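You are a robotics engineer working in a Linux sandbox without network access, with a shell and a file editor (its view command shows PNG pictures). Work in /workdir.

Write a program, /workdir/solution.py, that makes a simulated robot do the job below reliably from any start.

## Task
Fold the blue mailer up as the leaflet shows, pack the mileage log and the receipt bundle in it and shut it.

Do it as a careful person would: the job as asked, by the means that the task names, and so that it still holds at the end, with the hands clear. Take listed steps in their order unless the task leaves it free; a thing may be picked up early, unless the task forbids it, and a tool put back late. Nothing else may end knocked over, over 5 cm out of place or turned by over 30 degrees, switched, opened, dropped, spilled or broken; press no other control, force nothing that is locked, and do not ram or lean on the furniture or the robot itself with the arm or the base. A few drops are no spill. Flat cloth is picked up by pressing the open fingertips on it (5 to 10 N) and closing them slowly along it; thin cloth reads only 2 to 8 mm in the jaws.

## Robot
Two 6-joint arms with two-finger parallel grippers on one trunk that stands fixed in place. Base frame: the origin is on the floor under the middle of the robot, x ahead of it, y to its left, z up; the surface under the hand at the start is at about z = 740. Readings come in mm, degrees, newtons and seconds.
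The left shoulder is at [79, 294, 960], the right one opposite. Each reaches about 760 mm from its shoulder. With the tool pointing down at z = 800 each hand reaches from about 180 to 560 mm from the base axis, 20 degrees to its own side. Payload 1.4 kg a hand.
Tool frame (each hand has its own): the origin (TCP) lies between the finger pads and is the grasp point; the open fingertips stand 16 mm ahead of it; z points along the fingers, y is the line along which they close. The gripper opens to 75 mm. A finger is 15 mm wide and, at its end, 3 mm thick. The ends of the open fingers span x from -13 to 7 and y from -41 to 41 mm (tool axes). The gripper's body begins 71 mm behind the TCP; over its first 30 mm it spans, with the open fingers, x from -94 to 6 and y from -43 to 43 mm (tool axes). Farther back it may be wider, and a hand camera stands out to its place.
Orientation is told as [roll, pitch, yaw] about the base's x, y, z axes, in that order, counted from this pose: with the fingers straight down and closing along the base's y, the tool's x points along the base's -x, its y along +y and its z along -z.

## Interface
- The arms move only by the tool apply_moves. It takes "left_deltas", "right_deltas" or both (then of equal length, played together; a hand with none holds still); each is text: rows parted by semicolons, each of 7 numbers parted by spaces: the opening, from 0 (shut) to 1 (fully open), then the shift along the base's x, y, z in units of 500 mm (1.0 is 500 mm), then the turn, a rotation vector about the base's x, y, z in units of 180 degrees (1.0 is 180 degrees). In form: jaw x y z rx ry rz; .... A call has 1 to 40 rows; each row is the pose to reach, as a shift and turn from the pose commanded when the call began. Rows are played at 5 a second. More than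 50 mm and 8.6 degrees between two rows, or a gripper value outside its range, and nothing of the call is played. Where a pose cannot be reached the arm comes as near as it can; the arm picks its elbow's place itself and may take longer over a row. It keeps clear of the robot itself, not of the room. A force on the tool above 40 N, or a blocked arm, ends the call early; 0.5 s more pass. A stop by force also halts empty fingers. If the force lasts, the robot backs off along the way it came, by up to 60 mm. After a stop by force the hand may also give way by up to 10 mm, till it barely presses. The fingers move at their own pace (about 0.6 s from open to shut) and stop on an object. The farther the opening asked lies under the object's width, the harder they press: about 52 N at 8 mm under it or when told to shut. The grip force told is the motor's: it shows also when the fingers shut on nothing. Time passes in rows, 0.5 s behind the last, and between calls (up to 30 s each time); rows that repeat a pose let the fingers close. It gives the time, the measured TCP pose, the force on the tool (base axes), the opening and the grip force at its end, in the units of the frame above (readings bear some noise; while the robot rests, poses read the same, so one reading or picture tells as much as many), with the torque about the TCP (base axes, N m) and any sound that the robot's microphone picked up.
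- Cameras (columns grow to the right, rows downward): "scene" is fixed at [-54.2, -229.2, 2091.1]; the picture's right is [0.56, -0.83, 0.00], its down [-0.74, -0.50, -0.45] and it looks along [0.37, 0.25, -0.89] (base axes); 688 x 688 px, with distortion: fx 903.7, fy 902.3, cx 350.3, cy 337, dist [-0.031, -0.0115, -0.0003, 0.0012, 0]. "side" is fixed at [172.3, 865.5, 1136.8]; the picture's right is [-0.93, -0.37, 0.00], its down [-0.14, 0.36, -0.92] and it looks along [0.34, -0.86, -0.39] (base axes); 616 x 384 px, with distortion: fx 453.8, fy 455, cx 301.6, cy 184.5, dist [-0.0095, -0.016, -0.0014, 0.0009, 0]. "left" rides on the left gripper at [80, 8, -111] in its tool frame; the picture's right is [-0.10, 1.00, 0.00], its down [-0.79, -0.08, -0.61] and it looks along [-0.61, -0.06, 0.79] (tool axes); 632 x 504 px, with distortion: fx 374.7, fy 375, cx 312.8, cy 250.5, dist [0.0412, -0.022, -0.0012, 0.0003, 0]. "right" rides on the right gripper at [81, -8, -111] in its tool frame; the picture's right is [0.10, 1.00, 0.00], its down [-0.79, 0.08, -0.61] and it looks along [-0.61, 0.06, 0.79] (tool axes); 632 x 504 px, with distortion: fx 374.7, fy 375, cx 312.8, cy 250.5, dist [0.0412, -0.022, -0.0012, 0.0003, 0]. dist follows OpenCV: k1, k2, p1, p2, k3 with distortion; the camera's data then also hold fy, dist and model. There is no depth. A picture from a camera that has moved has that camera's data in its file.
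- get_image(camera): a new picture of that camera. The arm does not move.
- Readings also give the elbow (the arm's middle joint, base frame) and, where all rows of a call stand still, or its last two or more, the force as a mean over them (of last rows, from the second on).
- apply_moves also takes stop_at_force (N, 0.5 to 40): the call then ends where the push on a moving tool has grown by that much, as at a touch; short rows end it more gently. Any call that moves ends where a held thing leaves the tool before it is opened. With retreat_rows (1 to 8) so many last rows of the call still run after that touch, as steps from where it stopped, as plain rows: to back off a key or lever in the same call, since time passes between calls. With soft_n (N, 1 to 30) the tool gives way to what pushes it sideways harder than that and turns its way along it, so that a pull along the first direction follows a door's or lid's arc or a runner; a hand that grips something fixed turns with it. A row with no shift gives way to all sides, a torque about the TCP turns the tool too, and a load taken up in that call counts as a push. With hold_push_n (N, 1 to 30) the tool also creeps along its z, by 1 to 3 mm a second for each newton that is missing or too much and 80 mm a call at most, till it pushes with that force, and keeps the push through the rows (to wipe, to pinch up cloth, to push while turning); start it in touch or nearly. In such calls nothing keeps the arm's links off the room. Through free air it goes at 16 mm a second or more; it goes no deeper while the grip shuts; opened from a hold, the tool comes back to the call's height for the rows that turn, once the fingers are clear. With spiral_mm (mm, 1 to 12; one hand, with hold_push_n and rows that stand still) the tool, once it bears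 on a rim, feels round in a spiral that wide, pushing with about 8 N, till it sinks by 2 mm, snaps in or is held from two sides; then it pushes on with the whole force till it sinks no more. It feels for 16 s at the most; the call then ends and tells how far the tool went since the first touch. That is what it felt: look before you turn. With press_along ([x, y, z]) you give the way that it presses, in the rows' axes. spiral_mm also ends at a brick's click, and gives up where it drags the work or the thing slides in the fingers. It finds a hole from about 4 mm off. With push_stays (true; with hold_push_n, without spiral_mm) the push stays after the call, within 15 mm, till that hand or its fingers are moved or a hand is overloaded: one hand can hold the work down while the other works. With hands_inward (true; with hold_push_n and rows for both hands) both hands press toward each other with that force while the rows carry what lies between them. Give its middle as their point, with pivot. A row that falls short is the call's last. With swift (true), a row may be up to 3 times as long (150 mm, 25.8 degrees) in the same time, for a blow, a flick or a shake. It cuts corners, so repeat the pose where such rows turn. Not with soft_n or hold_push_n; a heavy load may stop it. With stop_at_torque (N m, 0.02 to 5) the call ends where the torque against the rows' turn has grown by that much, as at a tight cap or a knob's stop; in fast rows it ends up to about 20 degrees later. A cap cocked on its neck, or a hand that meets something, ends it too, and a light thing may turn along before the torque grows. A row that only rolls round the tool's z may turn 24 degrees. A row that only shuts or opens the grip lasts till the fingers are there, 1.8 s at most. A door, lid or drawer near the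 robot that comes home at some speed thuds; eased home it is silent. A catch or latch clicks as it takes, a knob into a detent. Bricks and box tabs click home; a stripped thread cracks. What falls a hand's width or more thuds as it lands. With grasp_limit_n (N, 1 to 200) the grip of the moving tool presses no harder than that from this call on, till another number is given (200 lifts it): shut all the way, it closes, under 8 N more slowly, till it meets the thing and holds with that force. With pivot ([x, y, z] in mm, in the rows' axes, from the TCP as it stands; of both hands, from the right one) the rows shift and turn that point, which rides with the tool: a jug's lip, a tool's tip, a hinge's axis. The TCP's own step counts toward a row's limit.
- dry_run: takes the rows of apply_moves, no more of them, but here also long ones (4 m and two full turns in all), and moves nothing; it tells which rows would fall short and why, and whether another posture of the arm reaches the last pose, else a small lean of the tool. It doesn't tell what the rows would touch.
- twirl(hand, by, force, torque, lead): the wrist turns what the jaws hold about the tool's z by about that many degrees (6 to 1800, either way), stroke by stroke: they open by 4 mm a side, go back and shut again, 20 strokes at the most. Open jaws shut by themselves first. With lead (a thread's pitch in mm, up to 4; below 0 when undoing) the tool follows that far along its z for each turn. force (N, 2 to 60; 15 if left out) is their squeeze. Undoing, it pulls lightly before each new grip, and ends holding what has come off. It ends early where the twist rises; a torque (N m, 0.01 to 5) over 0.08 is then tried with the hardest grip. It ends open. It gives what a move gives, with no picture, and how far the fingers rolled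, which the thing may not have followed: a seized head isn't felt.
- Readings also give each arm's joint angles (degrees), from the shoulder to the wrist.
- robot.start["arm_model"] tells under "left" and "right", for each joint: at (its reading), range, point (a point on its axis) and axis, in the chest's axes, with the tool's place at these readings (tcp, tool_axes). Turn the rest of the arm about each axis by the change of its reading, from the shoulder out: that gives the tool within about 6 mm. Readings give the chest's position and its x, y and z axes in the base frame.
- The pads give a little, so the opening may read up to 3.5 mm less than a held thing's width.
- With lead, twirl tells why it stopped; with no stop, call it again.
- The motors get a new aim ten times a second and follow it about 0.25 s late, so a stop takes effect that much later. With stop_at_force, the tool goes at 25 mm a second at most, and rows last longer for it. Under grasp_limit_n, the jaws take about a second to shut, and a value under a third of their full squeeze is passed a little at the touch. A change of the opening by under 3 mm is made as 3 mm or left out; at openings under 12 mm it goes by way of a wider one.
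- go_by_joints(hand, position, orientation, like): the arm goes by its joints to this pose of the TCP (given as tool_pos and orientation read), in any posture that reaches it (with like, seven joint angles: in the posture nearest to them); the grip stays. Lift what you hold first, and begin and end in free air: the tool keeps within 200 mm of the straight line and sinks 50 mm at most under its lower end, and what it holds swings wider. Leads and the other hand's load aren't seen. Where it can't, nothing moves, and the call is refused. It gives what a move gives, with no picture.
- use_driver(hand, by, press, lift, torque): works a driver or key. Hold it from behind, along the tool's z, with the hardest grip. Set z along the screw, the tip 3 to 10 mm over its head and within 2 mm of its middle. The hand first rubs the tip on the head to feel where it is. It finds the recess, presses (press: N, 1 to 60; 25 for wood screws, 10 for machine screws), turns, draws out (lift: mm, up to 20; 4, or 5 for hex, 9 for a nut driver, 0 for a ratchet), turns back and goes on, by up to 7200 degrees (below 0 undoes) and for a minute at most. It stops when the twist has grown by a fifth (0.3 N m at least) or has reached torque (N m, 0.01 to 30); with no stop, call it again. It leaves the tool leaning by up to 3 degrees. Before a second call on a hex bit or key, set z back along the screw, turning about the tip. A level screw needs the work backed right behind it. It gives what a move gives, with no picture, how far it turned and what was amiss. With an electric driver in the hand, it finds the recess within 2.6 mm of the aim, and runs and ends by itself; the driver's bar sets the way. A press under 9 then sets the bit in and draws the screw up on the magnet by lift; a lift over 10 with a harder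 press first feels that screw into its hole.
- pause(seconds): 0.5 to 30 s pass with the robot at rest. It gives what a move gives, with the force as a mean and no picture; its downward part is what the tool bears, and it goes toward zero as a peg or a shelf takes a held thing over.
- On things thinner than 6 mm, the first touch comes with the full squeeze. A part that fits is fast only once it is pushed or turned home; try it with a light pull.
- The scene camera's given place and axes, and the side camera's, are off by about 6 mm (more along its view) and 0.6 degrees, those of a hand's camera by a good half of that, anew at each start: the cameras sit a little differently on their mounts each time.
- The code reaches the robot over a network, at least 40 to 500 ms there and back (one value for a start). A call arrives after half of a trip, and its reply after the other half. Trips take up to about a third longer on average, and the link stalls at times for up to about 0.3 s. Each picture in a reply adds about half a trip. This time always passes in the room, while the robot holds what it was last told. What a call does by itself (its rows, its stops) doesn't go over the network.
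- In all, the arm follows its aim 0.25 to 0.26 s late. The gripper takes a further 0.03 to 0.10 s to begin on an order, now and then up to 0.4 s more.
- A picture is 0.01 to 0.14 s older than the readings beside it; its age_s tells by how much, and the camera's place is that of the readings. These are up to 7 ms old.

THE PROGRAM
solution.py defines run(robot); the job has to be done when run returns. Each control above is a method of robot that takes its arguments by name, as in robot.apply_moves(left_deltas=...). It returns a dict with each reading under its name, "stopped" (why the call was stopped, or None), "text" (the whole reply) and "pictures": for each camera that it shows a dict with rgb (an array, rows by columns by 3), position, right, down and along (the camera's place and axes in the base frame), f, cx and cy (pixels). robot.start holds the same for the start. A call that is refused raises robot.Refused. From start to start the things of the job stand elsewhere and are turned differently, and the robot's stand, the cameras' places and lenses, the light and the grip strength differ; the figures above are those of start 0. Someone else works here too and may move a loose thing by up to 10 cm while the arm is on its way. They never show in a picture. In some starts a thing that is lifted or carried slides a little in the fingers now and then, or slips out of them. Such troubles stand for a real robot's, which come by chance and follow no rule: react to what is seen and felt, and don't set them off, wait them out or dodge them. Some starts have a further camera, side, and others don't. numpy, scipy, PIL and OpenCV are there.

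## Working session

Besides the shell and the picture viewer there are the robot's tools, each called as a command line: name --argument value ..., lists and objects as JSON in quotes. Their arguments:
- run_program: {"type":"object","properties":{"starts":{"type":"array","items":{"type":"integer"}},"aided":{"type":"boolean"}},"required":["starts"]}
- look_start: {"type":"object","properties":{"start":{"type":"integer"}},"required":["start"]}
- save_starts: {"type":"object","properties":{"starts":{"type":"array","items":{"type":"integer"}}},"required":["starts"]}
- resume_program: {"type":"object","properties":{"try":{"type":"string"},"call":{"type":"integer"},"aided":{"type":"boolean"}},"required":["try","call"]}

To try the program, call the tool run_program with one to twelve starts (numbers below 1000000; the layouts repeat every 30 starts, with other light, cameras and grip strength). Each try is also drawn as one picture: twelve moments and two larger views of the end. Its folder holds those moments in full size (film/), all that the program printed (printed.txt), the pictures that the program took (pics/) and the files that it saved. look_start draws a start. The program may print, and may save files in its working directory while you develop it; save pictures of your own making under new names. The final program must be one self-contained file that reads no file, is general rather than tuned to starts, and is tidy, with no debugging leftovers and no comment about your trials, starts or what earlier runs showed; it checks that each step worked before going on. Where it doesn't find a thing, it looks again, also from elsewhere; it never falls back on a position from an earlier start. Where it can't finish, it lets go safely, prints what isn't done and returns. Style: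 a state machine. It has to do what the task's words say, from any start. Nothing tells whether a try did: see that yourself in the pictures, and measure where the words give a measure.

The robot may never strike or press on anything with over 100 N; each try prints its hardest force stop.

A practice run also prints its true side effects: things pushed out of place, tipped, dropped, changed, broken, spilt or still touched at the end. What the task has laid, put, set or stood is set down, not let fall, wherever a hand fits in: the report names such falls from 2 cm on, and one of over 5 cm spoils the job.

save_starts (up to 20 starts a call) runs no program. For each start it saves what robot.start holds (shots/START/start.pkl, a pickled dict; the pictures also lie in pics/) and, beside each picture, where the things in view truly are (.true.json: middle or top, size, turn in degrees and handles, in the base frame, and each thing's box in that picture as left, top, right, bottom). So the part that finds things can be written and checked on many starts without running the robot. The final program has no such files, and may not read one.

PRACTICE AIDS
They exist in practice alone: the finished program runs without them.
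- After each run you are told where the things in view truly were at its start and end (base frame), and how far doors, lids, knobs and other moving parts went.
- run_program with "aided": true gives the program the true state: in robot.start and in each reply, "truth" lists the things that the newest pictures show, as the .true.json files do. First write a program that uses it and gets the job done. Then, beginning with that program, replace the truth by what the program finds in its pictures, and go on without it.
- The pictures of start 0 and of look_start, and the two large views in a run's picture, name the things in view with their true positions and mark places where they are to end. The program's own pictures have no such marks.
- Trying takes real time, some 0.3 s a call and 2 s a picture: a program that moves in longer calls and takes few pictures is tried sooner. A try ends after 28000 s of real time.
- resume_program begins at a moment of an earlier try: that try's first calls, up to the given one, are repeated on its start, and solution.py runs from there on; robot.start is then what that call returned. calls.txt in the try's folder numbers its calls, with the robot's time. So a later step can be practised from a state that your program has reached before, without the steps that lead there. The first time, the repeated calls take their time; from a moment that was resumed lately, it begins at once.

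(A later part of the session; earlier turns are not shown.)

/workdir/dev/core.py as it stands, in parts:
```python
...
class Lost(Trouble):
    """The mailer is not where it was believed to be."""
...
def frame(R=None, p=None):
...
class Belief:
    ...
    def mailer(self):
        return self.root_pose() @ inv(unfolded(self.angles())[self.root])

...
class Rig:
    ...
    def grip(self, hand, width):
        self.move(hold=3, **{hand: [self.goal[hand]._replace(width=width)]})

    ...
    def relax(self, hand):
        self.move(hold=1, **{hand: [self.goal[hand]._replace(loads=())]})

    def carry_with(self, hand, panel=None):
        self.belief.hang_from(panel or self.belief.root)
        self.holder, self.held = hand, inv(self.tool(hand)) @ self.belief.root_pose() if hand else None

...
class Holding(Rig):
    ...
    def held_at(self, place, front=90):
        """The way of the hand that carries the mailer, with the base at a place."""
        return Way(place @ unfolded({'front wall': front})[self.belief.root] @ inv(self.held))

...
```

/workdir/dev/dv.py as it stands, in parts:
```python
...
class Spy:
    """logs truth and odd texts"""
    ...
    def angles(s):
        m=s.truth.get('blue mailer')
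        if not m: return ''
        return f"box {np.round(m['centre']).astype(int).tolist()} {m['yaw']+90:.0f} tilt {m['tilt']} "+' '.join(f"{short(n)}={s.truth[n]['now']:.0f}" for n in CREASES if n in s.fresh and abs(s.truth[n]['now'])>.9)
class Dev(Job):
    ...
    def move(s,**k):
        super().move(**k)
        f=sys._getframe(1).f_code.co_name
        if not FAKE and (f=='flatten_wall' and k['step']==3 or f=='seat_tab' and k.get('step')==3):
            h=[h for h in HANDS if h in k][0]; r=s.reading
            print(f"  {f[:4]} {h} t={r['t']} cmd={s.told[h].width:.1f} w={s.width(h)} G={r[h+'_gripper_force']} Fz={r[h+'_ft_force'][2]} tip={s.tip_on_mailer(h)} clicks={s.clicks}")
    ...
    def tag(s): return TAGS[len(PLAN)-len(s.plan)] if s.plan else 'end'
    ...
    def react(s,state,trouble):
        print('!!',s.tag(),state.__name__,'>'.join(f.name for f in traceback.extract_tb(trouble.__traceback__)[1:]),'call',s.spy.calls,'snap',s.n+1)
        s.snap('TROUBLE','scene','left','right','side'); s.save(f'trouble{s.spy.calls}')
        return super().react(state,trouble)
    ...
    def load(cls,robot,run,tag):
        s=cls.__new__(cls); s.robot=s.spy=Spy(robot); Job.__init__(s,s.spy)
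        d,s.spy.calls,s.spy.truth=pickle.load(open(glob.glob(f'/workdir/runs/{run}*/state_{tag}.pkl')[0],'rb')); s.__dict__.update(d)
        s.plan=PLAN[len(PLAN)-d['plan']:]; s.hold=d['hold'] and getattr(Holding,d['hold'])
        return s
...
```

```bash
cd /workdir; cat ll; for r in runs/111*; do echo == $r; grep -h '^!!\|^Trouble\|>>\|folded, packed\|Not done' $r/log.txt | cut -c1-200 | grep -v "heard: click\|LEFT" | head -14; done
```

```text
#!/bin/bash
# short log: troubles and one line of steps
n=$(ls -d /workdir/runs/* | tail -1 | sed 's/.*runs\///; s/_.*//'); n=${1:-$n}
for d in /workdir/runs/${n}_*; do echo "== $(basename $d)"; grep -v '^CP\|^  grip\|^  look\|^  File\|^    \|: LEFT' $d/log.txt | sed -E 's/\.0([],])/\1/g' | awk '/^\[TROUBLE/{print "";print;next} /^\[/{printf "%s%s ",$1,substr($2,3);next} /heard: click/{printf "(click %s) ",$2;next} {print "";print}' | grep -v '^$' | cut -c1-${W:-260}; done
== runs/111_start15
The mailer is folded, packed and shut.
== runs/111_start18
The mailer is folded, packed and shut.
== runs/111_start19
!! bw take_hold take_hold>hold_base>pinch_base>pinch call 37 snap 12
Trouble in trying to fold up the back wall: the right fingers have shut on nothing
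!! bundle work work>work>pack>pick>move>move call 255 snap 63
Trouble in trying to pack the receipt bundle: the load slipped out of the fingers
The mailer is folded, packed and shut.
== runs/111_start24
The mailer is folded, packed and shut.
== runs/111_start26
!! rraise work work>work>raise_strip>move>move call 163 snap 40
Trouble in trying to raise the right side: the mailer slipped out of the fingers
The mailer is folded, packed and shut.
== runs/111_start28
The mailer is folded, packed and shut.
== runs/111_start29
The mailer is folded, packed and shut.
== runs/111_start9
The mailer is folded, packed and shut.
```

```bash
cd /workdir; cp dev/core.py dev/core111.py; cp -r src dev/src_111; grep -h '^  held' runs/111*/log.txt | cut -c1-100; grep -h '^  item.*in box \[' runs/111*/log.txt | cut -c1-100; cat runs/111_start19/printed.txt | head -20
```

```text
  held 50 mileage moved [-4.  0.  0.] truth in new frame [-5.2 -3.6 -3.1] 
  held 57 receipt moved [-2.  0.  0.] truth in new frame [-3.2 -3.6 -2.4] 
  held 50 mileage moved [8. 0. 0.] truth in new frame [ 5.8  3.3 -4.9] 
  held 57 receipt moved [10.  0.  0.] truth in new frame [ 8.6  1.8 -5.1] 
  held 58 mileage moved [-6.  0.  0.] truth in new frame [ -9.2  -9.4 -11.6] 
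  held 71 receipt moved [-2.  0.  0.] truth in new frame [ -2.1 -10.9  -9.1] 
  held 50 mileage moved [4. 0. 0.] truth in new frame [ 2.  -5.  -0.5] 
  held 57 receipt moved [2. 0. 0.] truth in new frame [-0.  -5.1 -1.3] 
  held 57 mileage moved [-4.  0.  0.] truth in new frame [-1.9 -9.5 -6.6] 
  held 64 receipt moved [-4.  0.  0.] truth in new frame [  0.  -10.8  -6.7] 
  held 50 mileage moved [6. 0. 0.] truth in new frame [ 6.8 -0.2 -2.9] 
  held 57 receipt moved [-4.  0.  0.] truth in new frame [-3.2  0.2 -3. ] 
  held 50 mileage moved [0. 0. 0.] truth in new frame [-1.4 -1.1 -5.6] 
  held 57 receipt moved [2. 0. 0.] truth in new frame [ 0.4 -0.6 -3. ] 
  held 50 mileage moved [-4.  0.  0.] truth in new frame [ -5.4 -17.2  -9.6] 
  held 58 receipt moved [0. 0. 0.] truth in new frame [ -1.8 -16.9  -9.4] 
  item 50 right mileage [-5.2 -5.6  1.9]  in box [-6.9 -1.4 84. ]
  item 51 right mileage [-3.5 -5.  -0. ]  in box [ 9.1 -1.5 11. ]
  item 57 right receipt [3.2 3.6 2.6]  in box [-2.9 -1.2 84. ]
  item 58 right receipt [3.5 4.  0. ]  in box [ 6.   0.3 27. ]
  item 50 right mileage [5.8 3.3 0.1]  in box [-6.5  4.3 81. ]
  item 51 right mileage [6.4 0.  0. ]  in box [ 9.2 -1.  11. ]
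  item 57 right receipt [ 8.6  3.8 -0.1]  in box [-3.5  4.7 82. ]
  item 58 right receipt [-7.3 -3.1  0. ]  in box [ 8.5 -4.1 27. ]
  item 58 right mileage [ -9.2 -11.4  -6.6]  in box [-7.  -0.5 80. ]
  item 59 right mileage [ -9.9 -10.8   0. ]  in box [11.5 -6.2 11. ]
  item 71 right receipt [ -2.1 -10.9  -4.1]  in box [ 0.1 -1.  79. ]
  item 72 right receipt [ 8.4 11.6  0. ]  in box [ 4.1 -0.7 27. ]
  item 50 right mileage [ 2.  -5.   4.5]  in box [-4.9 -2.3 82. ]
  item 51 right mileage [ 2.6 -8.9 -0. ]  in box [ 8.2 -3.6 11. ]
  item 57 right receipt [-0.  -5.1  3.7]  in box [-5.2  2.7 85. ]
  item 58 right receipt [ 1.3 -4.   0. ]  in box [ 8.1 -2.6 27. ]
  item 57 right mileage [ -1.9 -11.5  -1.6]  in box [-7.9 -1.4 79. ]
  item 58 right mileage [ -1.9 -11.8  -0. ]  in box [11.2 -3.4 11. ]
  item 64 right receipt [  0.  -10.8  -1.7]  in box [-2.1  1.9 82. ]
  item 65 right receipt [ 1.  11.5 -0. ]  in box [ 4.  -0.8 27. ]
  item 50 right mileage [ 6.8 -4.2  2.1]  in box [-6.  -0.3 83. ]
  item 51 right mileage [ 6.6 -1.   0. ]  in box [11.1 -2.4 11. ]
  item 57 right receipt [-3.2  0.2  2. ]  in box [-3.2  2.8 85. ]
  item 58 right receipt [-4.3 -1.6  0. ]  in box [ 3.9  1.2 27. ]
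  item 50 right mileage [-1.4 -1.1 -0.6]  in box [-3.  -0.1 79. ]
  item 51 right mileage [ 3.2 -2.6 -0. ]  in box [ 8.9  4.2 11. ]
  item 57 right receipt [ 0.4 -0.6  2. ]  in box [-5.1  2.9 82. ]
  item 58 right receipt [-1.6 -0.9 -0. ]  in box [ 5.   0.1 27. ]
  item 50 right mileage [ -5.4 -19.2  -4.6]  in box [-7.1  0.5 79. ]
  item 51 right mileage [ -7.1 -17.7  -0. ]  in box [10.2 -2.3 11. ]
  item 58 right receipt [ 1.8 16.9 -4.4]  in box [-2.1  0.9 81. ]
  item 59 right receipt [ -5.7 -18.   -0. ]  in box [ 3.9  1.3 27. ]
```

```bash
cd /workdir; sed -n 1,22p runs/111_start19/log.txt | cut -c1-230; echo; grep -n -B6 -A10 '^!! bundle' runs/111_start19/log.txt | cut -c1-200; echo; grep -n -B5 -A14 '^!! rraise' runs/111_start26/log.txt | cut -c1-260
```

```text
CP search_bw call 21 t 51.4
  look 9 scene 188/189 at [243.5 151.5 741.5] -0 tilt 0  | TRUE box [253, 153, 741] -1 tilt 0  
  look 10 left 89/89 at [243.1 151.6 741.5] -0 tilt 0  | TRUE box [253, 153, 741] -1 tilt 0  
  look 11 left 42/45 at [364.  131.2 946.2] 55 tilt 7  | TRUE box [372, 131, 943] 54 tilt 6  
!! bw take_hold take_hold>hold_base>pinch_base>pinch call 37 snap 12
[TROUBLE] t=96 box [349, 159, 742] 58 tilt 0 lbe=1 rbe=1 rwt=1 riw=1
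CP trouble41 call 41 t 95.9
Trouble in trying to fold up the back wall: the right fingers have shut on nothing
CP search_bw_53 call 53 t 129.9
  look 17 scene 228/237 at [338.  159.5 741.5] 59 tilt 0  | TRUE box [348, 160, 742] 58 tilt 0 lbe=1 rbe=1 
  look 18 left 70/70 at [337.5 159.4 741.5] 59 tilt 0  | TRUE box [348, 160, 742] 58 tilt 0 lbe=1 rbe=1 
  look 19 left 50/52 at [363.7 133.  946.9] 55 tilt 6  | TRUE box [372, 134, 945] 54 tilt 5 lbe=1 rbe=1 
CP pre_bw call 72 t 177.8
  look 20 scene 0/0 at [ 396.9   23.7 1151.8] 86 tilt 63  | TRUE box [400, 18, 1156] 92 tilt 62 lbe=1 rbe=1 riw=1 
  look 21 left 32/48 at [ 394.6   18.4 1156.3] 87 tilt 63  | TRUE box [400, 18, 1156] 92 tilt 62 lbe=1 rbe=1 rlw=1 
  look 22 scene 287/312 at [426.6  37.  966.6] 44 tilt 42 bw=84 lbe=-28 rbe=-27 | TRUE box [435, 34, 970] 27 tilt 42 bw=84 lbe=-26 rbe=-26 
[bw] t=235 box [435, 34, 970] 27 tilt 42 bw=84 lbe=-26 rbe=-26
CP pre_fw call 95 t 234.8
  look 24 scene 284/307 at [425.4  38.4 969.9] 44 tilt 44 bw=84 lbe=-28 rbe=-27 | TRUE box [433, 35, 975] 25 tilt 44 bw=83 lbe=-26 rbe=-26 
  look 25 left 118/123 at [425.   37.4 971.3] 44 tilt 44 bw=83 lbe=-27 rbe=-26 | TRUE box [433, 36, 975] 25 tilt 44 bw=83 lbe=-26 rbe=-26 
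  look 26 scene 255/292 at [ 444.    22.2 1003. ] 23 tilt 38 fw=52 bw=81 lbe=-26 rbe=-26 | TRUE box [451, 20, 1007] 32 tilt 38 fw=52 bw=79 lbe=-26 rbe=-26 rlw=1 riw=1 
[fw] t=278 box [451, 20, 1007] 32 tilt 38 fw=52 bw=79 lbe=-26 rbe=-26 rlw=1 riw=1

70-  item 59 right mileage [ -9.9 -10.8   0. ]  in box [11.5 -6.2 11. ]
71-[log] t=659 box [350, 131, 741] -4 tilt 0 fw=89 bw=89 l=-1 lfe=89 lbe=89 low=90 lwt=92 liw=87 rwt=95
72-CP pre_bundle call 249 t 659.3
73-  item 61 scene receipt [-1.8  0.5  0. ]  in box 
74-  item 62 right receipt [-9.8 -5.5  0. ]  in box 
75-   >> 674.3 ['stopped in row 7 (right hand): LEFT']
76:!! bundle work work>work>pack>pick>move>move call 255 snap 63
77-[TROUBLE] t=674 box [350, 131, 741] -4 tilt 0 fw=89 l=-1 low=90 lwt=92 liw=87 rlw=1 row=90 rwt=95 riw=84
78-CP trouble259 call 259 t 674.3
79-Trouble in trying to pack the receipt bundle: the load slipped out of the fingers
80-CP pre_bundle_263 call 263 t 684.8
81-  item 67 scene receipt [3.6 3.5 0. ]  in box 
82-  item 68 right receipt [9.6 5.5 0. ]  in box 
83-  look 69 scene 108/165 at [344.2 132.4 741.5] -4 tilt 0 fw=89 bw=90 lfe=90 lbe=90 low=91 lwt=93 liw=87 rfe=90 rbe=90 row=91 rwt=93 riw=87 | TRUE box [350, 131, 741] -4 tilt 0 fw=89 bw=89 l=-1 low=
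84-  look 70 right 21/32 at [338.7 133.9 741.5] -3 tilt 0 fw=88 bw=90 lfe=90 lbe=90 low=91 lwt=93 liw=87 rfe=90 rbe=90 row=91 rwt=93 riw=87 | TRUE box [350, 131, 741] -4 tilt 0 fw=89 bw=89 l=-1 low=90
85-  item 71 right receipt [ -2.1 -10.9  -4.1]  in box [ 0.1 -1.  79. ]
86-  held 71 receipt moved [-2.  0.  0.] truth in new frame [ -2.1 -10.9  -9.1] 

41-  look 37 right 67/80 at [356.6 255.2 741.5] -22 tilt 0 fw=89 bw=88 lfe=90 lbe=90 low=89 lwt=93 liw=87 rbe=85 | TRUE box [368, 256, 742] -21 tilt 0 fw=89 bw=88 lfe=89 lbe=89 low=90 lwt=93 liw=88 
42-  look 38 right 95/112 at [360.8 258.4 741.5] -22 tilt 0 fw=90 bw=86 lfe=90 lbe=90 low=89 lwt=93 liw=87 rfe=89 rbe=83 | TRUE box [369, 257, 741] -21 tilt 0 fw=90 lfe=90 lbe=90 low=90 lwt=93 liw=88 rfe=92 rbe=89 
43-[rears] t=372 box [369, 257, 741] -21 tilt 0 fw=90 bw=88 l=-2 lfe=90 lbe=90 low=90 lwt=93 liw=88 rfe=92 rbe=89
44-CP pre_rraise call 161 t 372.2
45-   >> 377.1 ['stopped in row 13 (left hand): LEFT']
46:!! rraise work work>work>raise_strip>move>move call 163 snap 40
47-[TROUBLE] t=377 box [364, 178, 741] -6 tilt 0 fw=90 bw=89 lfe=89 low=90 lwt=91 liw=88 rfe=92 rbe=88
48-CP trouble167 call 167 t 377.1
49-Trouble in trying to raise the right side: the mailer slipped out of the fingers
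50-CP search_rraise call 177 t 389.6
51-  look 45 left 90/109 at [360.3 174.8 741.5] -6 tilt 0 fw=87 bw=88 lfe=90 lbe=90 low=88 lwt=93 liw=87 rfe=89 rbe=85 | TRUE box [364, 178, 741] -6 tilt 0 fw=90 bw=89 lfe=89 low=90 lwt=91 liw=88 rfe=92 rbe=88 
52-  look 46 scene 99/101 at [358.1 252.8 741.5] -22 tilt 0 fw=90 bw=88 lfe=90 lbe=90 low=88 lwt=93 liw=87 rfe=89 rbe=85 | TRUE box [368, 254, 741] -22 tilt 0 fw=90 bw=89 lfe=89 low=90 lwt=90 liw=91 rfe=92 rbe=88 
53-CP pre_rraise_187 call 187 t 404.5
54-  look 47 scene 108/121 at [356.6 197.5 827.3] -7 tilt 19 fw=91 bw=89 lfe=90 lbe=90 low=88 lwt=93 liw=87 rfe=91 rbe=86 | TRUE box [370, 197, 827] -8 tilt 19 fw=90 bw=89 lfe=89 lbe=89 low=90 lwt=90 liw=91 rfe=92 rbe=88 
55-  look 48 right 72/83 at [357.1 196.8 822.8] -9 tilt 19 fw=91 bw=89 lfe=90 lbe=90 low=88 lwt=93 liw=87 rfe=91 rbe=86 | TRUE box [370, 197, 827] -8 tilt 19 fw=90 bw=89 lfe=89 lbe=89 low=90 lwt=90 liw=91 
56-  look 49 right 127/157 at [365.7 153.2 741.5] 1 tilt 0 fw=89 bw=89 lfe=90 lbe=90 low=88 lwt=93 liw=87 rfe=91 rbe=86 row=40 | TRUE box [375, 154, 742] 1 tilt 0 fw=90 bw=89 lfe=90 lbe=90 low=90 lwt=88 liw=92 rfe=92 rwt=1 riw=1 
57-[rraise] t=433 box [375, 154, 742] 1 tilt 0 fw=90 bw=89 lfe=90 low=90 lwt=88 liw=92 rfe=92 rwt=1 riw=1
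58-CP pre_rlock call 202 t 432.6
59-  flat right t=458.6 cmd=6.0 w=17.0 G=35.8 Fz=-0.3 tip=[-12.6 -73.7  32.9] clicks=1
60-  flat right t=462.9 cmd=6.0 w=8.6 G=30.0 Fz=-2.2 tip=[-12.7 -77.5  27.3] clicks=1
```

```bash
cd /workdir/dev; python3 ov.py 111_start19:10 11 12 13 14 15
```

```text
Traceback (most recent call last):
  File "/workdir/dev/ov.py", line 34, in <module>
    p,pic,b=load(run,int(a)); b,(d,m)=b.after(pic,25); ims.append(draw(pic,b,f'{a} {p["cam"]} {m}/{d} {p["tag"]}'))
            ~~~~^^^^^^^^^^^^
  File "/workdir/dev/ov.py", line 12, in load
    if pic.name in HANDS: b.last_joints={pic.name:pic.joints+30}
                                                  ~~~~~~~~~~^~~
TypeError: unsupported operand type(s) for +: 'NoneType' and 'int'
```

View /workdir/pics/v.png

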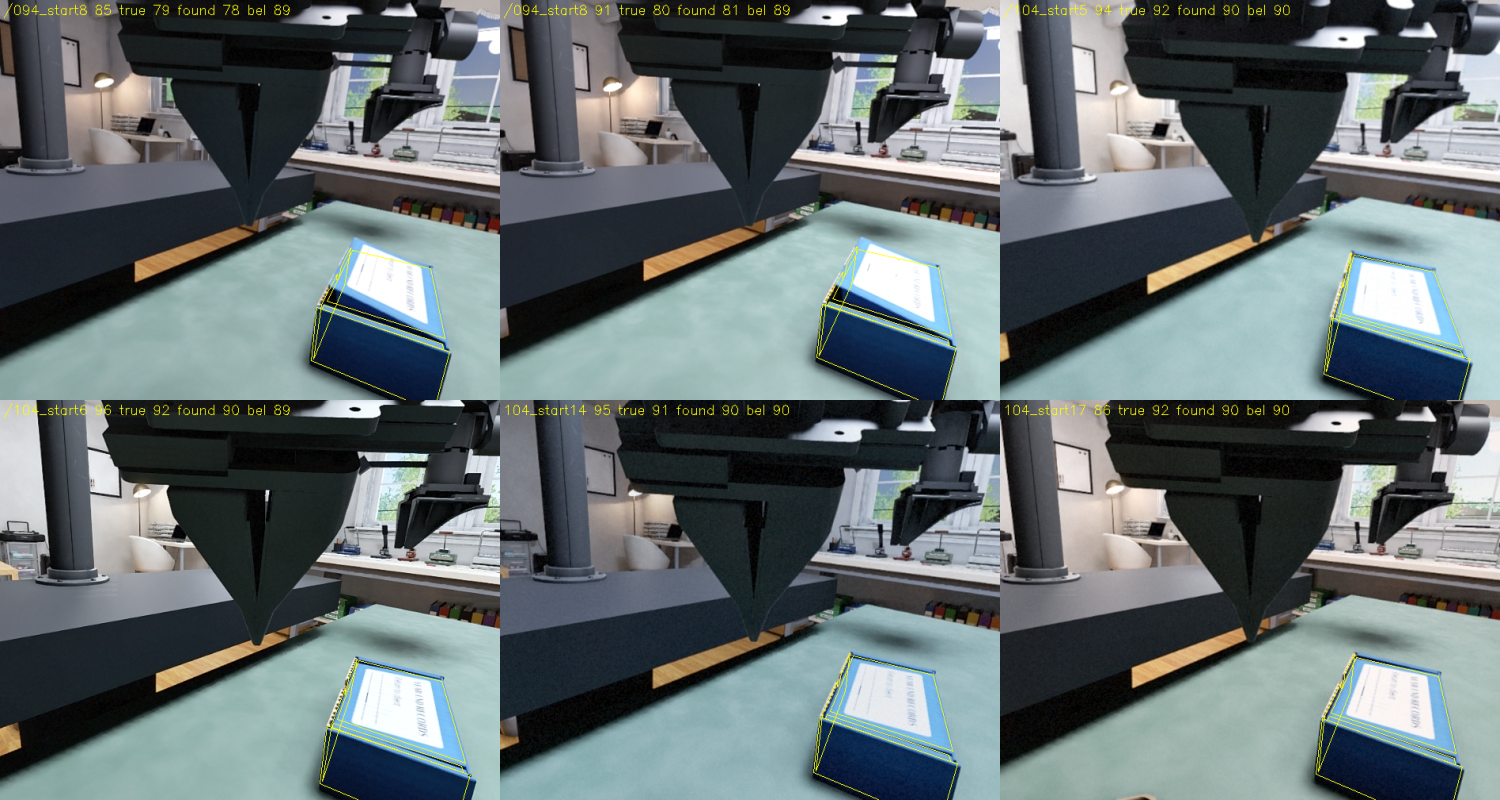

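```bash
cd /workdir; sed -n 22,40p runs/111_start19/calls.txt | cut -c1-150; python3 - <<'E'
import pickle,glob
for d in sorted(glob.glob('/workdir/runs/111*')):
    for n in (10,11):
        p=pickle.load(open(glob.glob(f'{d}/snap_{n:03d}_*.pkl')[0],'rb')); r=p['read']
        print(d[-8:],n,r['t'],'w',r['left_width'],'G',r['left_gripper_force'],end=' | ')
    print()
E
python3 dev/sheet.py -r 111_start19 -s 10 14 -n 3 -w 450
```

```text
22 61.1 s apply_moves
23 62.3 s apply_moves
24 65.7 s apply_moves
25 66.1 s get_image
26 66.9 s get_image
27 69.9 s apply_moves
28 72.4 s apply_moves
29 75.0 s apply_moves
30 76.5 s apply_moves
31 78.5 s apply_moves
32 82.0 s apply_moves
33 87.6 s apply_moves
34 88.0 s get_image
35 91.1 s apply_moves
36 93.9 s apply_moves
37 95.9 s apply_moves
38 96.3 s get_image
39 96.9 s get_image
40 97.6 s get_image
_start15 10 60.6 w 0.0 G 40.6 | _start15 11 79.1 w 0.0 G 0.0 | 
_start18 10 58.5 w 0.0 G 36.4 | _start18 11 77.2 w 0.0 G 0.0 | 
_start19 10 65.7 w 0.0 G 41.4 | _start19 11 87.6 w 0.0 G 0.0 | 
_start24 10 65.0 w 0.0 G 42.0 | _start24 11 87.0 w 0.0 G 0.0 | 
_start26 10 51.9 w 0.0 G 36.2 | _start26 11 69.4 w 0.0 G 0.1 | 
_start28 10 52.9 w 0.0 G 43.9 | _start28 11 67.8 w 0.0 G 0.1 | 
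_start29 10 57.8 w 0.0 G 39.6 | _start29 11 76.3 w 0.0 G 0.1 | 
1_start9 10 59.5 w 0.0 G 35.3 | 1_start9 11 80.3 w 0.0 G 0.1 | 
/workdir/runs/111_start19
```

View /workdir/pics/v.png

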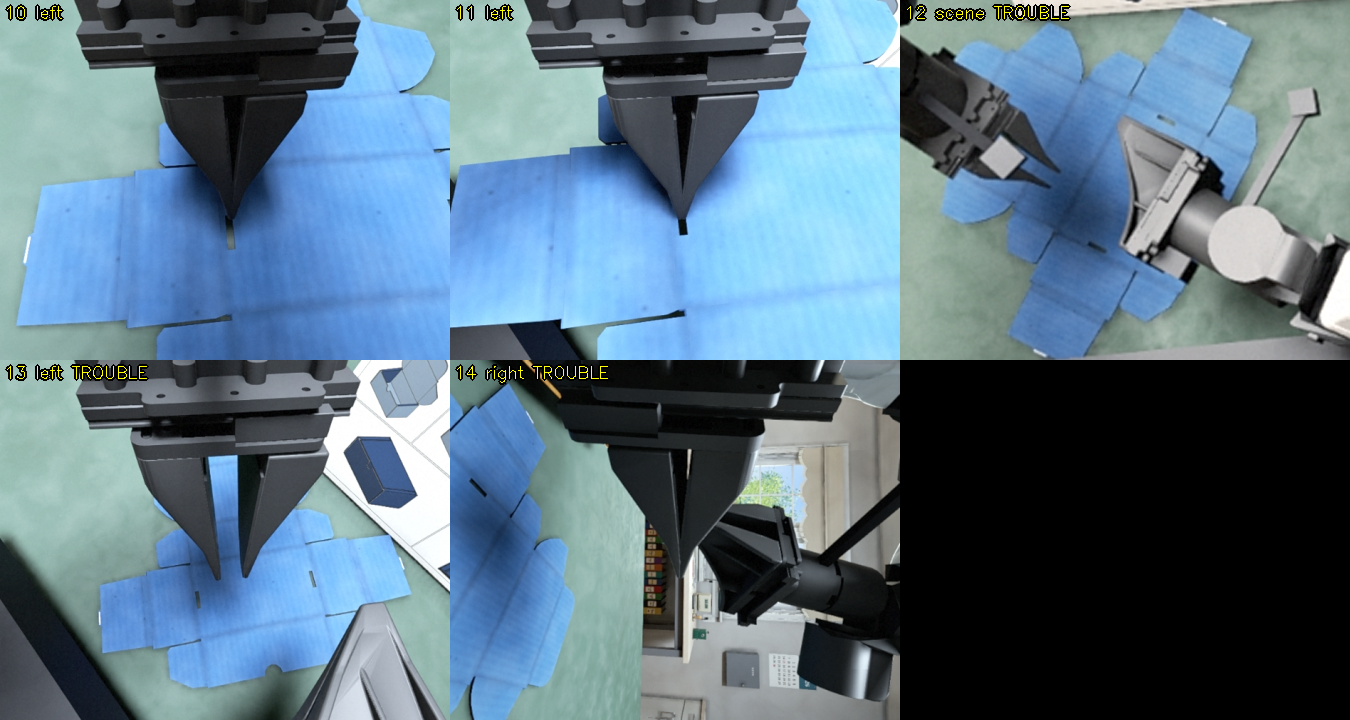

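```bash
cd /workdir/dev; cat pr.py; cat > exp.py <<'E'
from dv import *
def run(robot):
    s=Spy(robot); r=robot.start
    print({k:r[k] for k in('t','left_width','right_width','right_tool_pos','left_ft_force','right_ft_force')})
    for c in('right','left'):
        r=s.get_image(camera=c); cv2.imwrite(f'p_{c}.png',r['pictures'][c]['rgb'][::-1,::-1,::-1]); print(s.angles())
E
```

```text
from dv import *
def tab(g,hand):
    T=g.spy.truth; a={n:T[n]['now'] for n in CREASES if n in T}; s=SIDE[hand]
    P=unfolded(a)[hand+' inner wall']; p=put(P,[0,s*(STRIP_END+3.5),1.5])
    f=lambda n:('%5.1f'%T[n]['now'] if n in T else '  ?  ')+(' ' if n in g.seen else '*')
    return 'fw %s bw %s ow %s wt %s iw %s'%tuple(f(n) for n in('front wall','back wall',hand+' outer wall',hand+' wall top',hand+' inner wall'))+' tab y %.1f z %.1f'%(s*p[1],p[2])
def show(g,tag,hand):
    g.seen=set()
    for c in('left','right'):
        g.peek(c); g.seen|=set(g.spy.fresh)
    B=g.belief.mailer(); r=g.reading
    print(f'{tag:9}',tab(g,hand),'| tip',put(inv(B)@g.tool(hand),TIP),'F',B[:3,:3].T@np.array(r.get(hand+'_mean force',r[hand+'_ft_force'])),'w',g.width(hand),'G',r[hand+'_gripper_force'])
def load(robot,*names):
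    """finds the saved state whose time fits the resumed moment"""
    best=None
    for f in sorted(sum((glob.glob(f'/workdir/runs/{n}*/state_*.pkl') for n in names),[])):
        d=pickle.load(open(f,'rb'))[0]
        e=abs(d['reading']['t']-robot.start['t'])+sum(norm(np.subtract(d['reading'][h+'_tool_pos'],robot.start.get(h+'_tool_pos',d['reading'][h+'_tool_pos']))) for h in HANDS)
        if best is None or e<best[0]: best=(e,f)
    run,tag=best[1].split('/')[-2],best[1].split('state_')[1][:-4]; print('loaded',run,tag,round(best[0],1))
    return Dev.load(robot,run,tag)
Item.__new__.__defaults__=(None,None)
```

resume_program --try "111_start19" --call 36 --aided true

```text
start 19: the program ran to its end; ended at 95 s after 2 calls; force stops 0; side effects: none; picture: runs/112_start19/film.png
truly, at the start (base frame, mm): blue mailer middle [253.0, 153.0, 741.0], turned -91.0 degrees; mileage log middle [266.0, -293.0, 752.0], turned 123.0 degrees; blue mailer inside top [257.0, 153.0, 743.0], turned -91.0 degrees; receipt bundle middle [353.0, -244.0, 752.0], turned 114.0 degrees; blue mailer right outer wall middle [251.0, 42.0, 741.0], turned to -0.0 degrees (shut 90.0, open 0.0); blue mailer right back ear middle [324.0, 52.0, 741.0], turned to 0.0 degrees (shut 90.0, open 0.0); blue mailer right wall top middle [251.0, 12.0, 741.0], turned to -0.0 degrees (shut 90.0, open 0.0); blue mailer back wall middle [328.0, 152.0, 741.0], turned to -0.0 degrees (shut 90.0, open 0.0); blue mailer right front ear middle [179.0, 55.0, 741.0], turned to -0.0 degrees (shut 90.0, open 0.0); blue mailer right inner wall middle [250.0, -18.0, 741.0], turned to -0.0 degrees (shut 90.0, open 0.0); blue mailer front wall middle [180.0, 155.0, 741.0], turned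 to 0.0 degrees (shut 90.0, open 0.0); blue mailer right lid wing middle [398.0, 59.0, 741.0], turned to 0.0 degrees (shut 90.0, open 0.0); blue mailer lid middle [400.0, 151.0, 741.0], turned to -0.0 degrees (shut 90.0, open 0.0); blue mailer left back ear middle [328.0, 252.0, 741.0], turned to 0.0 degrees (shut 90.0, open 0.0); blue mailer left outer wall middle [255.0, 264.0, 741.0], turned to -0.0 degrees (shut 90.0, open 0.0); blue mailer left front ear middle [183.0, 255.0, 741.0], turned to -0.0 degrees (shut 90.0, open 0.0)
truly, at the end (base frame, mm): blue mailer middle [349.0, 159.0, 742.0], turned -32.0 degrees; mileage log middle [266.0, -293.0, 752.0], turned 123.0 degrees; blue mailer inside top [351.0, 163.0, 743.0], turned -32.0 degrees; receipt bundle middle [353.0, -244.0, 752.0], turned 114.0 degrees; blue mailer front wall middle [310.0, 97.0, 742.0], turned to 0.4 degrees (shut 90.0, open 0.0); blue mailer right front ear middle [396.0, 45.0, 742.0], turned to 0.1 degrees (shut 90.0, open 0.0); blue mailer left outer wall middle [255.0, 218.0, 742.0], turned to -0.0 degrees (shut 90.0, open 0.0); blue mailer right outer wall middle [444.0, 101.0, 742.0], turned to 0.1 degrees (shut 90.0, open 0.0); blue mailer back wall middle [388.0, 222.0, 742.0], turned to 0.3 degrees (shut 90.0, open 0.0); blue mailer left back ear middle [302.0, 274.0, 742.0], turned to 1.0 degrees (shut 90.0, open 0.0); blue mailer left front ear middle [226.0, 150.0, 742.0], turned to 0.1 degrees (shut 90.0, open 0.0); blue mailer left wall top middle [229.0, 234.0, 742.0], turned to 0.6 degrees (shut 90.0, open 0.0); blue mailer right wall top middle [470.0, 85.0, 742.0], turned to 1.0 degrees (shut 90.0, open 0.0); blue mailer left inner wall middle [203.0, 250.0, 742.0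], turned to 0.8 degrees (shut 90.0, open 0.0); blue mailer right back ear middle [472.0, 168.0, 742.0], turned to 1.2 degrees (shut 90.0, open 0.0); blue mailer right inner wall middle [495.0, 69.0, 743.0], turned to 1.1 degrees (shut 90.0, open 0.0)
truly, parts that move: blue mailer right outer wall turns from 90 (shut) to 0 (open) degrees: -0 at the start, -0 to 0.1 on the way, 0.1 at the end; blue mailer right back ear turns from 90 (shut) to 0 (open) degrees: 0 at the start, 0 to 1.2 on the way, 1.2 at the end; blue mailer right wall top turns from 90 (shut) to 0 (open) degrees: -0 at the start, -0 to 1 on the way, 1 at the end; blue mailer back wall turns from 90 (shut) to 0 (open) degrees: -0 at the start, -0 to 0.3 on the way, 0.3 at the end; blue mailer right front ear turns from 90 (shut) to 0 (open) degrees: -0 at the start, -0 to 0.1 on the way, 0.1 at the end; blue mailer right inner wall turns from 90 (shut) to 0 (open) degrees: -0 at the start, -0 to 1.1 on the way, 1.1 at the end; blue mailer front wall turns from 90 (shut) to 0 (open) degrees: 0 at the start, 0 to 0.4 on the way, 0.4 at the end; blue mailer right lid wing turns from 90 (shut) to 0 (open) degrees: 0 at the start, 0 to 0 on the way, 0 at the end
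```

```bash
cd /workdir; cat runs/112_start19/log.txt
```

```text
{'t': 93.9, 'left_width': 12.0, 'right_width': 24.2, 'right_tool_pos': [352.6, 104.6, 952.4], 'left_ft_force': [1.8, -1.2, -0.7], 'right_ft_force': [-0.4, -0.2, 1.1]}
box [349, 159, 742] 58 tilt 0 lbe=1 rbe=1 rwt=1 riw=1
box [349, 159, 742] 58 tilt 0 lbe=1 rbe=1 rwt=1 riw=1
```

resume_program --try "111_start19" --call 35 --aided true

```text
start 19: the program ran to its end; ended at 93 s after 2 calls; force stops 0; side effects: none; picture: runs/113_start19/film.png
truly, at the start (base frame, mm): blue mailer middle [253.0, 153.0, 741.0], turned -91.0 degrees; mileage log middle [266.0, -293.0, 752.0], turned 123.0 degrees; blue mailer inside top [257.0, 153.0, 743.0], turned -91.0 degrees; receipt bundle middle [353.0, -244.0, 752.0], turned 114.0 degrees; blue mailer right outer wall middle [251.0, 42.0, 741.0], turned to -0.0 degrees (shut 90.0, open 0.0); blue mailer right back ear middle [324.0, 52.0, 741.0], turned to 0.0 degrees (shut 90.0, open 0.0); blue mailer right wall top middle [251.0, 12.0, 741.0], turned to -0.0 degrees (shut 90.0, open 0.0); blue mailer back wall middle [328.0, 152.0, 741.0], turned to -0.0 degrees (shut 90.0, open 0.0); blue mailer right front ear middle [179.0, 55.0, 741.0], turned to -0.0 degrees (shut 90.0, open 0.0); blue mailer right inner wall middle [250.0, -18.0, 741.0], turned to -0.0 degrees (shut 90.0, open 0.0); blue mailer front wall middle [180.0, 155.0, 741.0], turned to 0.0 degrees (shut 90.0, open 0.0); blue mailer right lid wing middle [398.0, 59.0, 741.0], turned to 0.0 degrees (shut 90.0, open 0.0); blue mailer lid middle [400.0, 151.0, 741.0], turned to -0.0 degrees (shut 90.0, open 0.0); blue mailer left back ear middle [328.0, 252.0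, 741.0], turned to 0.0 degrees (shut 90.0, open 0.0); blue mailer left outer wall middle [255.0, 264.0, 741.0], turned to -0.0 degrees (shut 90.0, open 0.0); blue mailer left front ear middle [183.0, 255.0, 741.0], turned to -0.0 degrees (shut 90.0, open 0.0)
truly, at the end (base frame, mm): blue mailer middle [349.0, 159.0, 742.0], turned -32.0 degrees; mileage log middle [266.0, -293.0, 752.0], turned 123.0 degrees; blue mailer inside top [351.0, 163.0, 743.0], turned -32.0 degrees; receipt bundle middle [353.0, -244.0, 752.0], turned 114.0 degrees; blue mailer left outer wall middle [255.0, 218.0, 742.0], turned to -0.1 degrees (shut 90.0, open 0.0); blue mailer front wall middle [310.0, 97.0, 742.0], turned to 0.4 degrees (shut 90.0, open 0.0); blue mailer back wall middle [388.0, 222.0, 742.0], turned to 0.3 degrees (shut 90.0, open 0.0); blue mailer left back ear middle [302.0, 274.0, 742.0], turned to 1.0 degrees (shut 90.0, open 0.0); blue mailer left front ear middle [226.0, 151.0, 742.0], turned to 0.0 degrees (shut 90.0, open 0.0); blue mailer left wall top middle [229.0, 234.0, 742.0], turned to 0.6 degrees (shut 90.0, open 0.0); blue mailer right front ear middle [396.0, 45.0, 742.0], turned to 0.1 degrees (shut 90.0, open 0.0); blue mailer left inner wall middle [203.0, 250.0, 742.0], turned to 0.8 degrees (shut 90.0, open 0.0); blue mailer lid middle [426.0, 284.0, 742.0], turned to -0.0 degrees (shut 90.0, open 0.0); blue mailer right outer wall middle [443.0, 101.0, 742.0], turned to 0.1 degrees (shut 90.0, open 0.0); blue mailer left lid wing middle [348.0, 332.0, 742.0], turned to 0.0 degrees (shut 90.0, open 0.0); blue mailer right back ear middle [472.0, 168.0, 742.0], turned to 1.2 degrees (shut 90.0, open 0.0)
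truly, parts that move: blue mailer right outer wall turns from 90 (shut) to 0 (open) degrees: -0 at the start, -0 to 0.3 on the way, 0.1 at the end; blue mailer right back ear turns from 90 (shut) to 0 (open) degrees: 0 at the start, 0 to 1.2 on the way, 1.2 at the end; blue mailer right wall top turns from 90 (shut) to 0 (open) degrees: -0 at the start, -0 to -0 on the way, -0 at the end; blue mailer back wall turns from 90 (shut) to 0 (open) degrees: -0 at the start, -0 to 1.6 on the way, 0.3 at the end; blue mailer right front ear turns from 90 (shut) to 0 (open) degrees: -0 at the start, -0 to 0.1 on the way, 0.1 at the end; blue mailer right inner wall turns from 90 (shut) to 0 (open) degrees: -0 at the start, -0 to -0 on the way, -0 at the end; blue mailer front wall turns from 90 (shut) to 0 (open) degrees: 0 at the start, 0 to 0.4 on the way, 0.4 at the end; blue mailer right lid wing turns from 90 (shut) to 0 (open) degrees: 0 at the start, 0 to 0 on the way, 0 at the end
```

```bash
cd /workdir; cat runs/113_start19/log.txt
```

```text
{'t': 91.1, 'left_width': 0.0, 'right_width': 50.2, 'right_tool_pos': [300.2, 29.1, 960.2], 'left_ft_force': [1.9, -1.2, -0.9], 'right_ft_force': [0.4, -0.6, 2.9]}
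box [331, 166, 788] 57 tilt 16 bw=2 l=2 low=8 lwt=4 liw=4
box [349, 159, 742] 58 tilt 0 lbe=1 rbe=1
```

```bash
cd /workdir/dev; sed -i '/^Item.__new__/d' pr.py; grep '^CP' ../runs/111_start28/log.txt | tr '\n' ';'; cat > exp.py <<'E'
from pr import *
def run(robot):
    g=load(robot,'111_start28'); tag=g.tag()
    if tag=='lraise':
        g.relax('right'); g.carry_with('right','front wall'); start=g.belief.mailer()
        g.move(hold=1,right=[g.held_at(frame(p=15*EZ)@start,80),g.held_at(frame(p=70*EZ)@start,58)]); g.until='llock'
    else: g.until='lears'
    g.grip('right',20); g.carry_with(None)
    g.run(g.react(g.work,Lost('probe')))
E
```

```text
CP search_bw call 21 t 40.9;CP pre_bw call 38 t 77.3;CP pre_fw call 61 t 125.6;CP pre_lears call 82 t 171.7;CP pre_lraise call 96 t 219.4;CP pre_rbw call 109 t 245.6;CP pre_llock call 114 t 254.7;CP pre_rears call 143 t 317.3;CP pre_rraise call 157 t 363.8;CP pre_rlock call 172 t 395.4;CP pre_log call 196 t 455.1;CP pre_bundle call 213 t 491.8;CP pre_rwing call 239 t 533.1;CP pre_tuck call 256 t 559.7;CP pre_lwing call 282 t 609.3;CP pre_shut call 308 t 652.0;
```

resume_program --try "111_start28" --call 96 --aided true

```text
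start 28: the program ran to its end; ended at 328 s after 58 calls; force stops 0; side effects: records box front is still touched; picture: runs/114_start28/film.png
truly, at the start (base frame, mm): blue mailer middle [359.0, 185.0, 741.0], turned -76.0 degrees; mileage log middle [508.0, -163.0, 752.0], turned 8.0 degrees; blue mailer inside top [363.0, 186.0, 743.0], turned -76.0 degrees; receipt bundle middle [514.0, -262.0, 752.0], turned -1.0 degrees; blue mailer front wall middle [288.0, 167.0, 741.0], turned to 0.0 degrees (shut 90.0, open 0.0); blue mailer back wall middle [431.0, 203.0, 741.0], turned to -0.0 degrees (shut 90.0, open 0.0); blue mailer right outer wall middle [387.0, 77.0, 741.0], turned to -0.0 degrees (shut 90.0, open 0.0); blue mailer right front ear middle [314.0, 70.0, 741.0], turned to -0.0 degrees (shut 90.0, open 0.0); blue mailer right back ear middle [454.0, 105.0, 741.0], turned to 0.0 degrees (shut 90.0, open 0.0); blue mailer right wall top middle [394.0, 47.0, 741.0], turned to -0.0 degrees (shut 90.0, open 0.0); blue mailer left outer wall middle [332.0, 292.0, 741.0], turned to -0.0 degrees (shut 90.0, open 0.0); blue mailer left front ear middle [265.0, 264.0, 741.0], turned to -0.0 degrees (shut 90.0, open 0.0); blue mailer left back ear middle [405.0, 299.0, 741.0], turned to 0.0 degrees (shut 90.0, open 0.0); blue mailer right inner wall middle [401.0, 18.0, 741.0], turned to -0.0 degrees (shut 90.0, open 0.0); blue mailer lid middle [502.0, 220.0, 741.0], turned to -0.0 degrees (shut 90.0, open 0.0); blue mailer left wall top middle [325.0, 322.0, 741.0], turned to -0.0 degrees (shut 90.0, open 0.0)
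truly, at the end (base frame, mm): blue mailer middle [369.0, 239.0, 741.0], turned -87.0 degrees; mileage log middle [508.0, -163.0, 752.0], turned 8.0 degrees; blue mailer inside top [373.0, 239.0, 743.0], turned -87.0 degrees; receipt bundle middle [514.0, -262.0, 752.0], turned -1.0 degrees; blue mailer left wall top middle [364.0, 319.0, 796.0], turned to 93.8 degrees (shut 90.0, open 0.0); blue mailer right front ear middle [328.0, 137.0, 767.0], turned to -0.0 degrees (shut 90.0, open 0.0); blue mailer front wall middle [322.0, 236.0, 769.0], turned to 88.8 degrees (shut 90.0, open 0.0); blue mailer left front ear middle [337.0, 318.0, 768.0], turned to 89.4 degrees (shut 90.0, open 0.0); blue mailer left inner wall middle [364.0, 315.0, 769.0], turned to 85.4 degrees (shut 90.0, open 0.0); blue mailer left outer wall middle [364.0, 323.0, 769.0], turned to 89.5 degrees (shut 90.0, open 0.0); blue mailer left lid wing middle [411.0, 334.0, 841.0], turned to 0.5 degrees (shut 90.0, open 0.0); blue mailer right outer wall middle [376.0, 128.0, 742.0], turned to 0.8 degrees (shut 90.0, open 0.0); blue mailer left back ear middle [391.0, 321.0, 768.0], turned to 89.4 degrees (shut 90.0, open 0.0); blue mailer right wall top middle [377.0, 98.0, 742.0], turned to -0.1 degrees (shut 90.0, open 0.0); blue mailer lid middle [416.0, 242.0, 841.0], turned to 0.3 degrees (shut 90.0, open 0.0); blue mailer back wall middle [416.0, 242.0, 769.0], turned to 89.4 degrees (shut 90.0, open 0.0)
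truly, parts that move: blue mailer front wall turns from 90 (shut) to 0 (open) degrees: 0 at the start, 0 to 106.4 on the way, 88.8 at the end; blue mailer back wall turns from 90 (shut) to 0 (open) degrees: -0 at the start, -0.2 to 157.7 on the way, 89.4 at the end; blue mailer right outer wall turns from 90 (shut) to 0 (open) degrees: -0 at the start, -1 to 1.8 on the way, 0.8 at the end; blue mailer right front ear turns from 90 (shut) to 0 (open) degrees: -0 at the start, -0 to -0 on the way, -0 at the end; blue mailer right back ear turns from 90 (shut) to 0 (open) degrees: 0 at the start, -68.1 to 0 on the way, -32.9 at the end; blue mailer right wall top turns from 90 (shut) to 0 (open) degrees: -0 at the start, -0.1 to -0 on the way, -0.1 at the end; blue mailer left outer wall turns from 90 (shut) to 0 (open) degrees: -0 at the start, -2.7 to 90.4 on the way, 89.5 at the end; blue mailer left front ear turns from 90 (shut) to 0 (open) degrees: -0 at the start, -0.3 to 160 on the way, 89.4 at the end
```

resume_program --try "111_start28" --call 61 --aided true

```text
start 28: the program ran to its end; ended at 301 s after 90 calls; force stops 0; side effects: none; picture: runs/115_start28/film.png
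truly, at the start (base frame, mm): blue mailer middle [359.0, 185.0, 741.0], turned -76.0 degrees; mileage log middle [508.0, -163.0, 752.0], turned 8.0 degrees; blue mailer inside top [363.0, 186.0, 743.0], turned -76.0 degrees; receipt bundle middle [514.0, -262.0, 752.0], turned -1.0 degrees; blue mailer front wall middle [288.0, 167.0, 741.0], turned to 0.0 degrees (shut 90.0, open 0.0); blue mailer back wall middle [431.0, 203.0, 741.0], turned to -0.0 degrees (shut 90.0, open 0.0); blue mailer right outer wall middle [387.0, 77.0, 741.0], turned to -0.0 degrees (shut 90.0, open 0.0); blue mailer right front ear middle [314.0, 70.0, 741.0], turned to -0.0 degrees (shut 90.0, open 0.0); blue mailer right back ear middle [454.0, 105.0, 741.0], turned to 0.0 degrees (shut 90.0, open 0.0); blue mailer right wall top middle [394.0, 47.0, 741.0], turned to -0.0 degrees (shut 90.0, open 0.0); blue mailer left outer wall middle [332.0, 292.0, 741.0], turned to -0.0 degrees (shut 90.0, open 0.0); blue mailer left front ear middle [265.0, 264.0, 741.0], turned to -0.0 degrees (shut 90.0, open 0.0); blue mailer left back ear middle [405.0, 299.0, 741.0], turned to 0.0 degrees (shut 90.0, open 0.0); blue mailer right inner wall middle [401.0, 18.0, 741.0], turned to -0.0 degrees (shut 90.0, open 0.0); blue mailer lid middle [502.0, 220.0, 741.0], turned to -0.0 degrees (shut 90.0, open 0.0); blue mailer left wall top middle [325.0, 322.0, 741.0], turned to -0.0 degrees (shut 90.0, open 0.0)
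truly, at the end (base frame, mm): blue mailer middle [347.0, -150.0, 741.0], turned -113.0 degrees; mileage log middle [508.0, -163.0, 752.0], turned 8.0 degrees; blue mailer inside top [350.0, -151.0, 743.0], turned -113.0 degrees; receipt bundle middle [514.0, -262.0, 752.0], turned -1.0 degrees; blue mailer right lid wing middle [356.0, -253.0, 841.0], turned to -0.0 degrees (shut 90.0, open 0.0); blue mailer right inner wall middle [279.0, -308.0, 743.0], turned to 0.7 degrees (shut 90.0, open 0.0); blue mailer right wall top middle [291.0, -280.0, 742.0], turned to 0.8 degrees (shut 90.0, open 0.0); blue mailer right back ear middle [362.0, -262.0, 767.0], turned to -31.3 degrees (shut 90.0, open 0.0); blue mailer right outer wall middle [303.0, -252.0, 742.0], turned to 0.5 degrees (shut 90.0, open 0.0); blue mailer tuck flap middle [393.0, -169.0, 910.0], turned to 0.3 degrees (shut 90.0, open 0.0); blue mailer right front ear middle [241.0, -213.0, 742.0], turned to 1.3 degrees (shut 90.0, open 0.0); blue mailer lid middle [392.0, -169.0, 841.0], turned to 0.9 degrees (shut 90.0, open 0.0); blue mailer back wall middle [390.0, -168.0, 769.0], turned to 88.2 degrees (shut 90.0, open 0.0); blue mailer front wall middle [279.0, -121.0, 742.0], turned to 0.2 degrees (shut 90.0, open 0.0); records tray middle [511.0, -213.0, 745.0], turned 4.0 degrees; blue mailer left lid wing middle [428.0, -85.0, 841.0], turned to -0.1 degrees (shut 90.0, open 0.0)
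truly, parts that move: blue mailer front wall turns from 90 (shut) to 0 (open) degrees: 0 at the start, -2.4 to 0.2 on the way, 0.2 at the end; blue mailer back wall turns from 90 (shut) to 0 (open) degrees: -0 at the start, -0.2 to 157.7 on the way, 88.2 at the end; blue mailer right outer wall turns from 90 (shut) to 0 (open) degrees: -0 at the start, -0.3 to 0.9 on the way, 0.5 at the end; blue mailer right front ear turns from 90 (shut) to 0 (open) degrees: -0 at the start, -0 to 1.4 on the way, 1.3 at the end; blue mailer right back ear turns from 90 (shut) to 0 (open) degrees: 0 at the start, -68.1 to 0 on the way, -31.3 at the end; blue mailer right wall top turns from 90 (shut) to 0 (open) degrees: -0 at the start, -0 to 0.9 on the way, 0.8 at the end; blue mailer left outer wall turns from 90 (shut) to 0 (open) degrees: -0 at the start, -0.3 to 0.3 on the way, 0 at the end; blue mailer left front ear turns from 90 (shut) to 0 (open) degrees: -0 at the start, -0 to 0.1 on the way, 0.1 at the end
```

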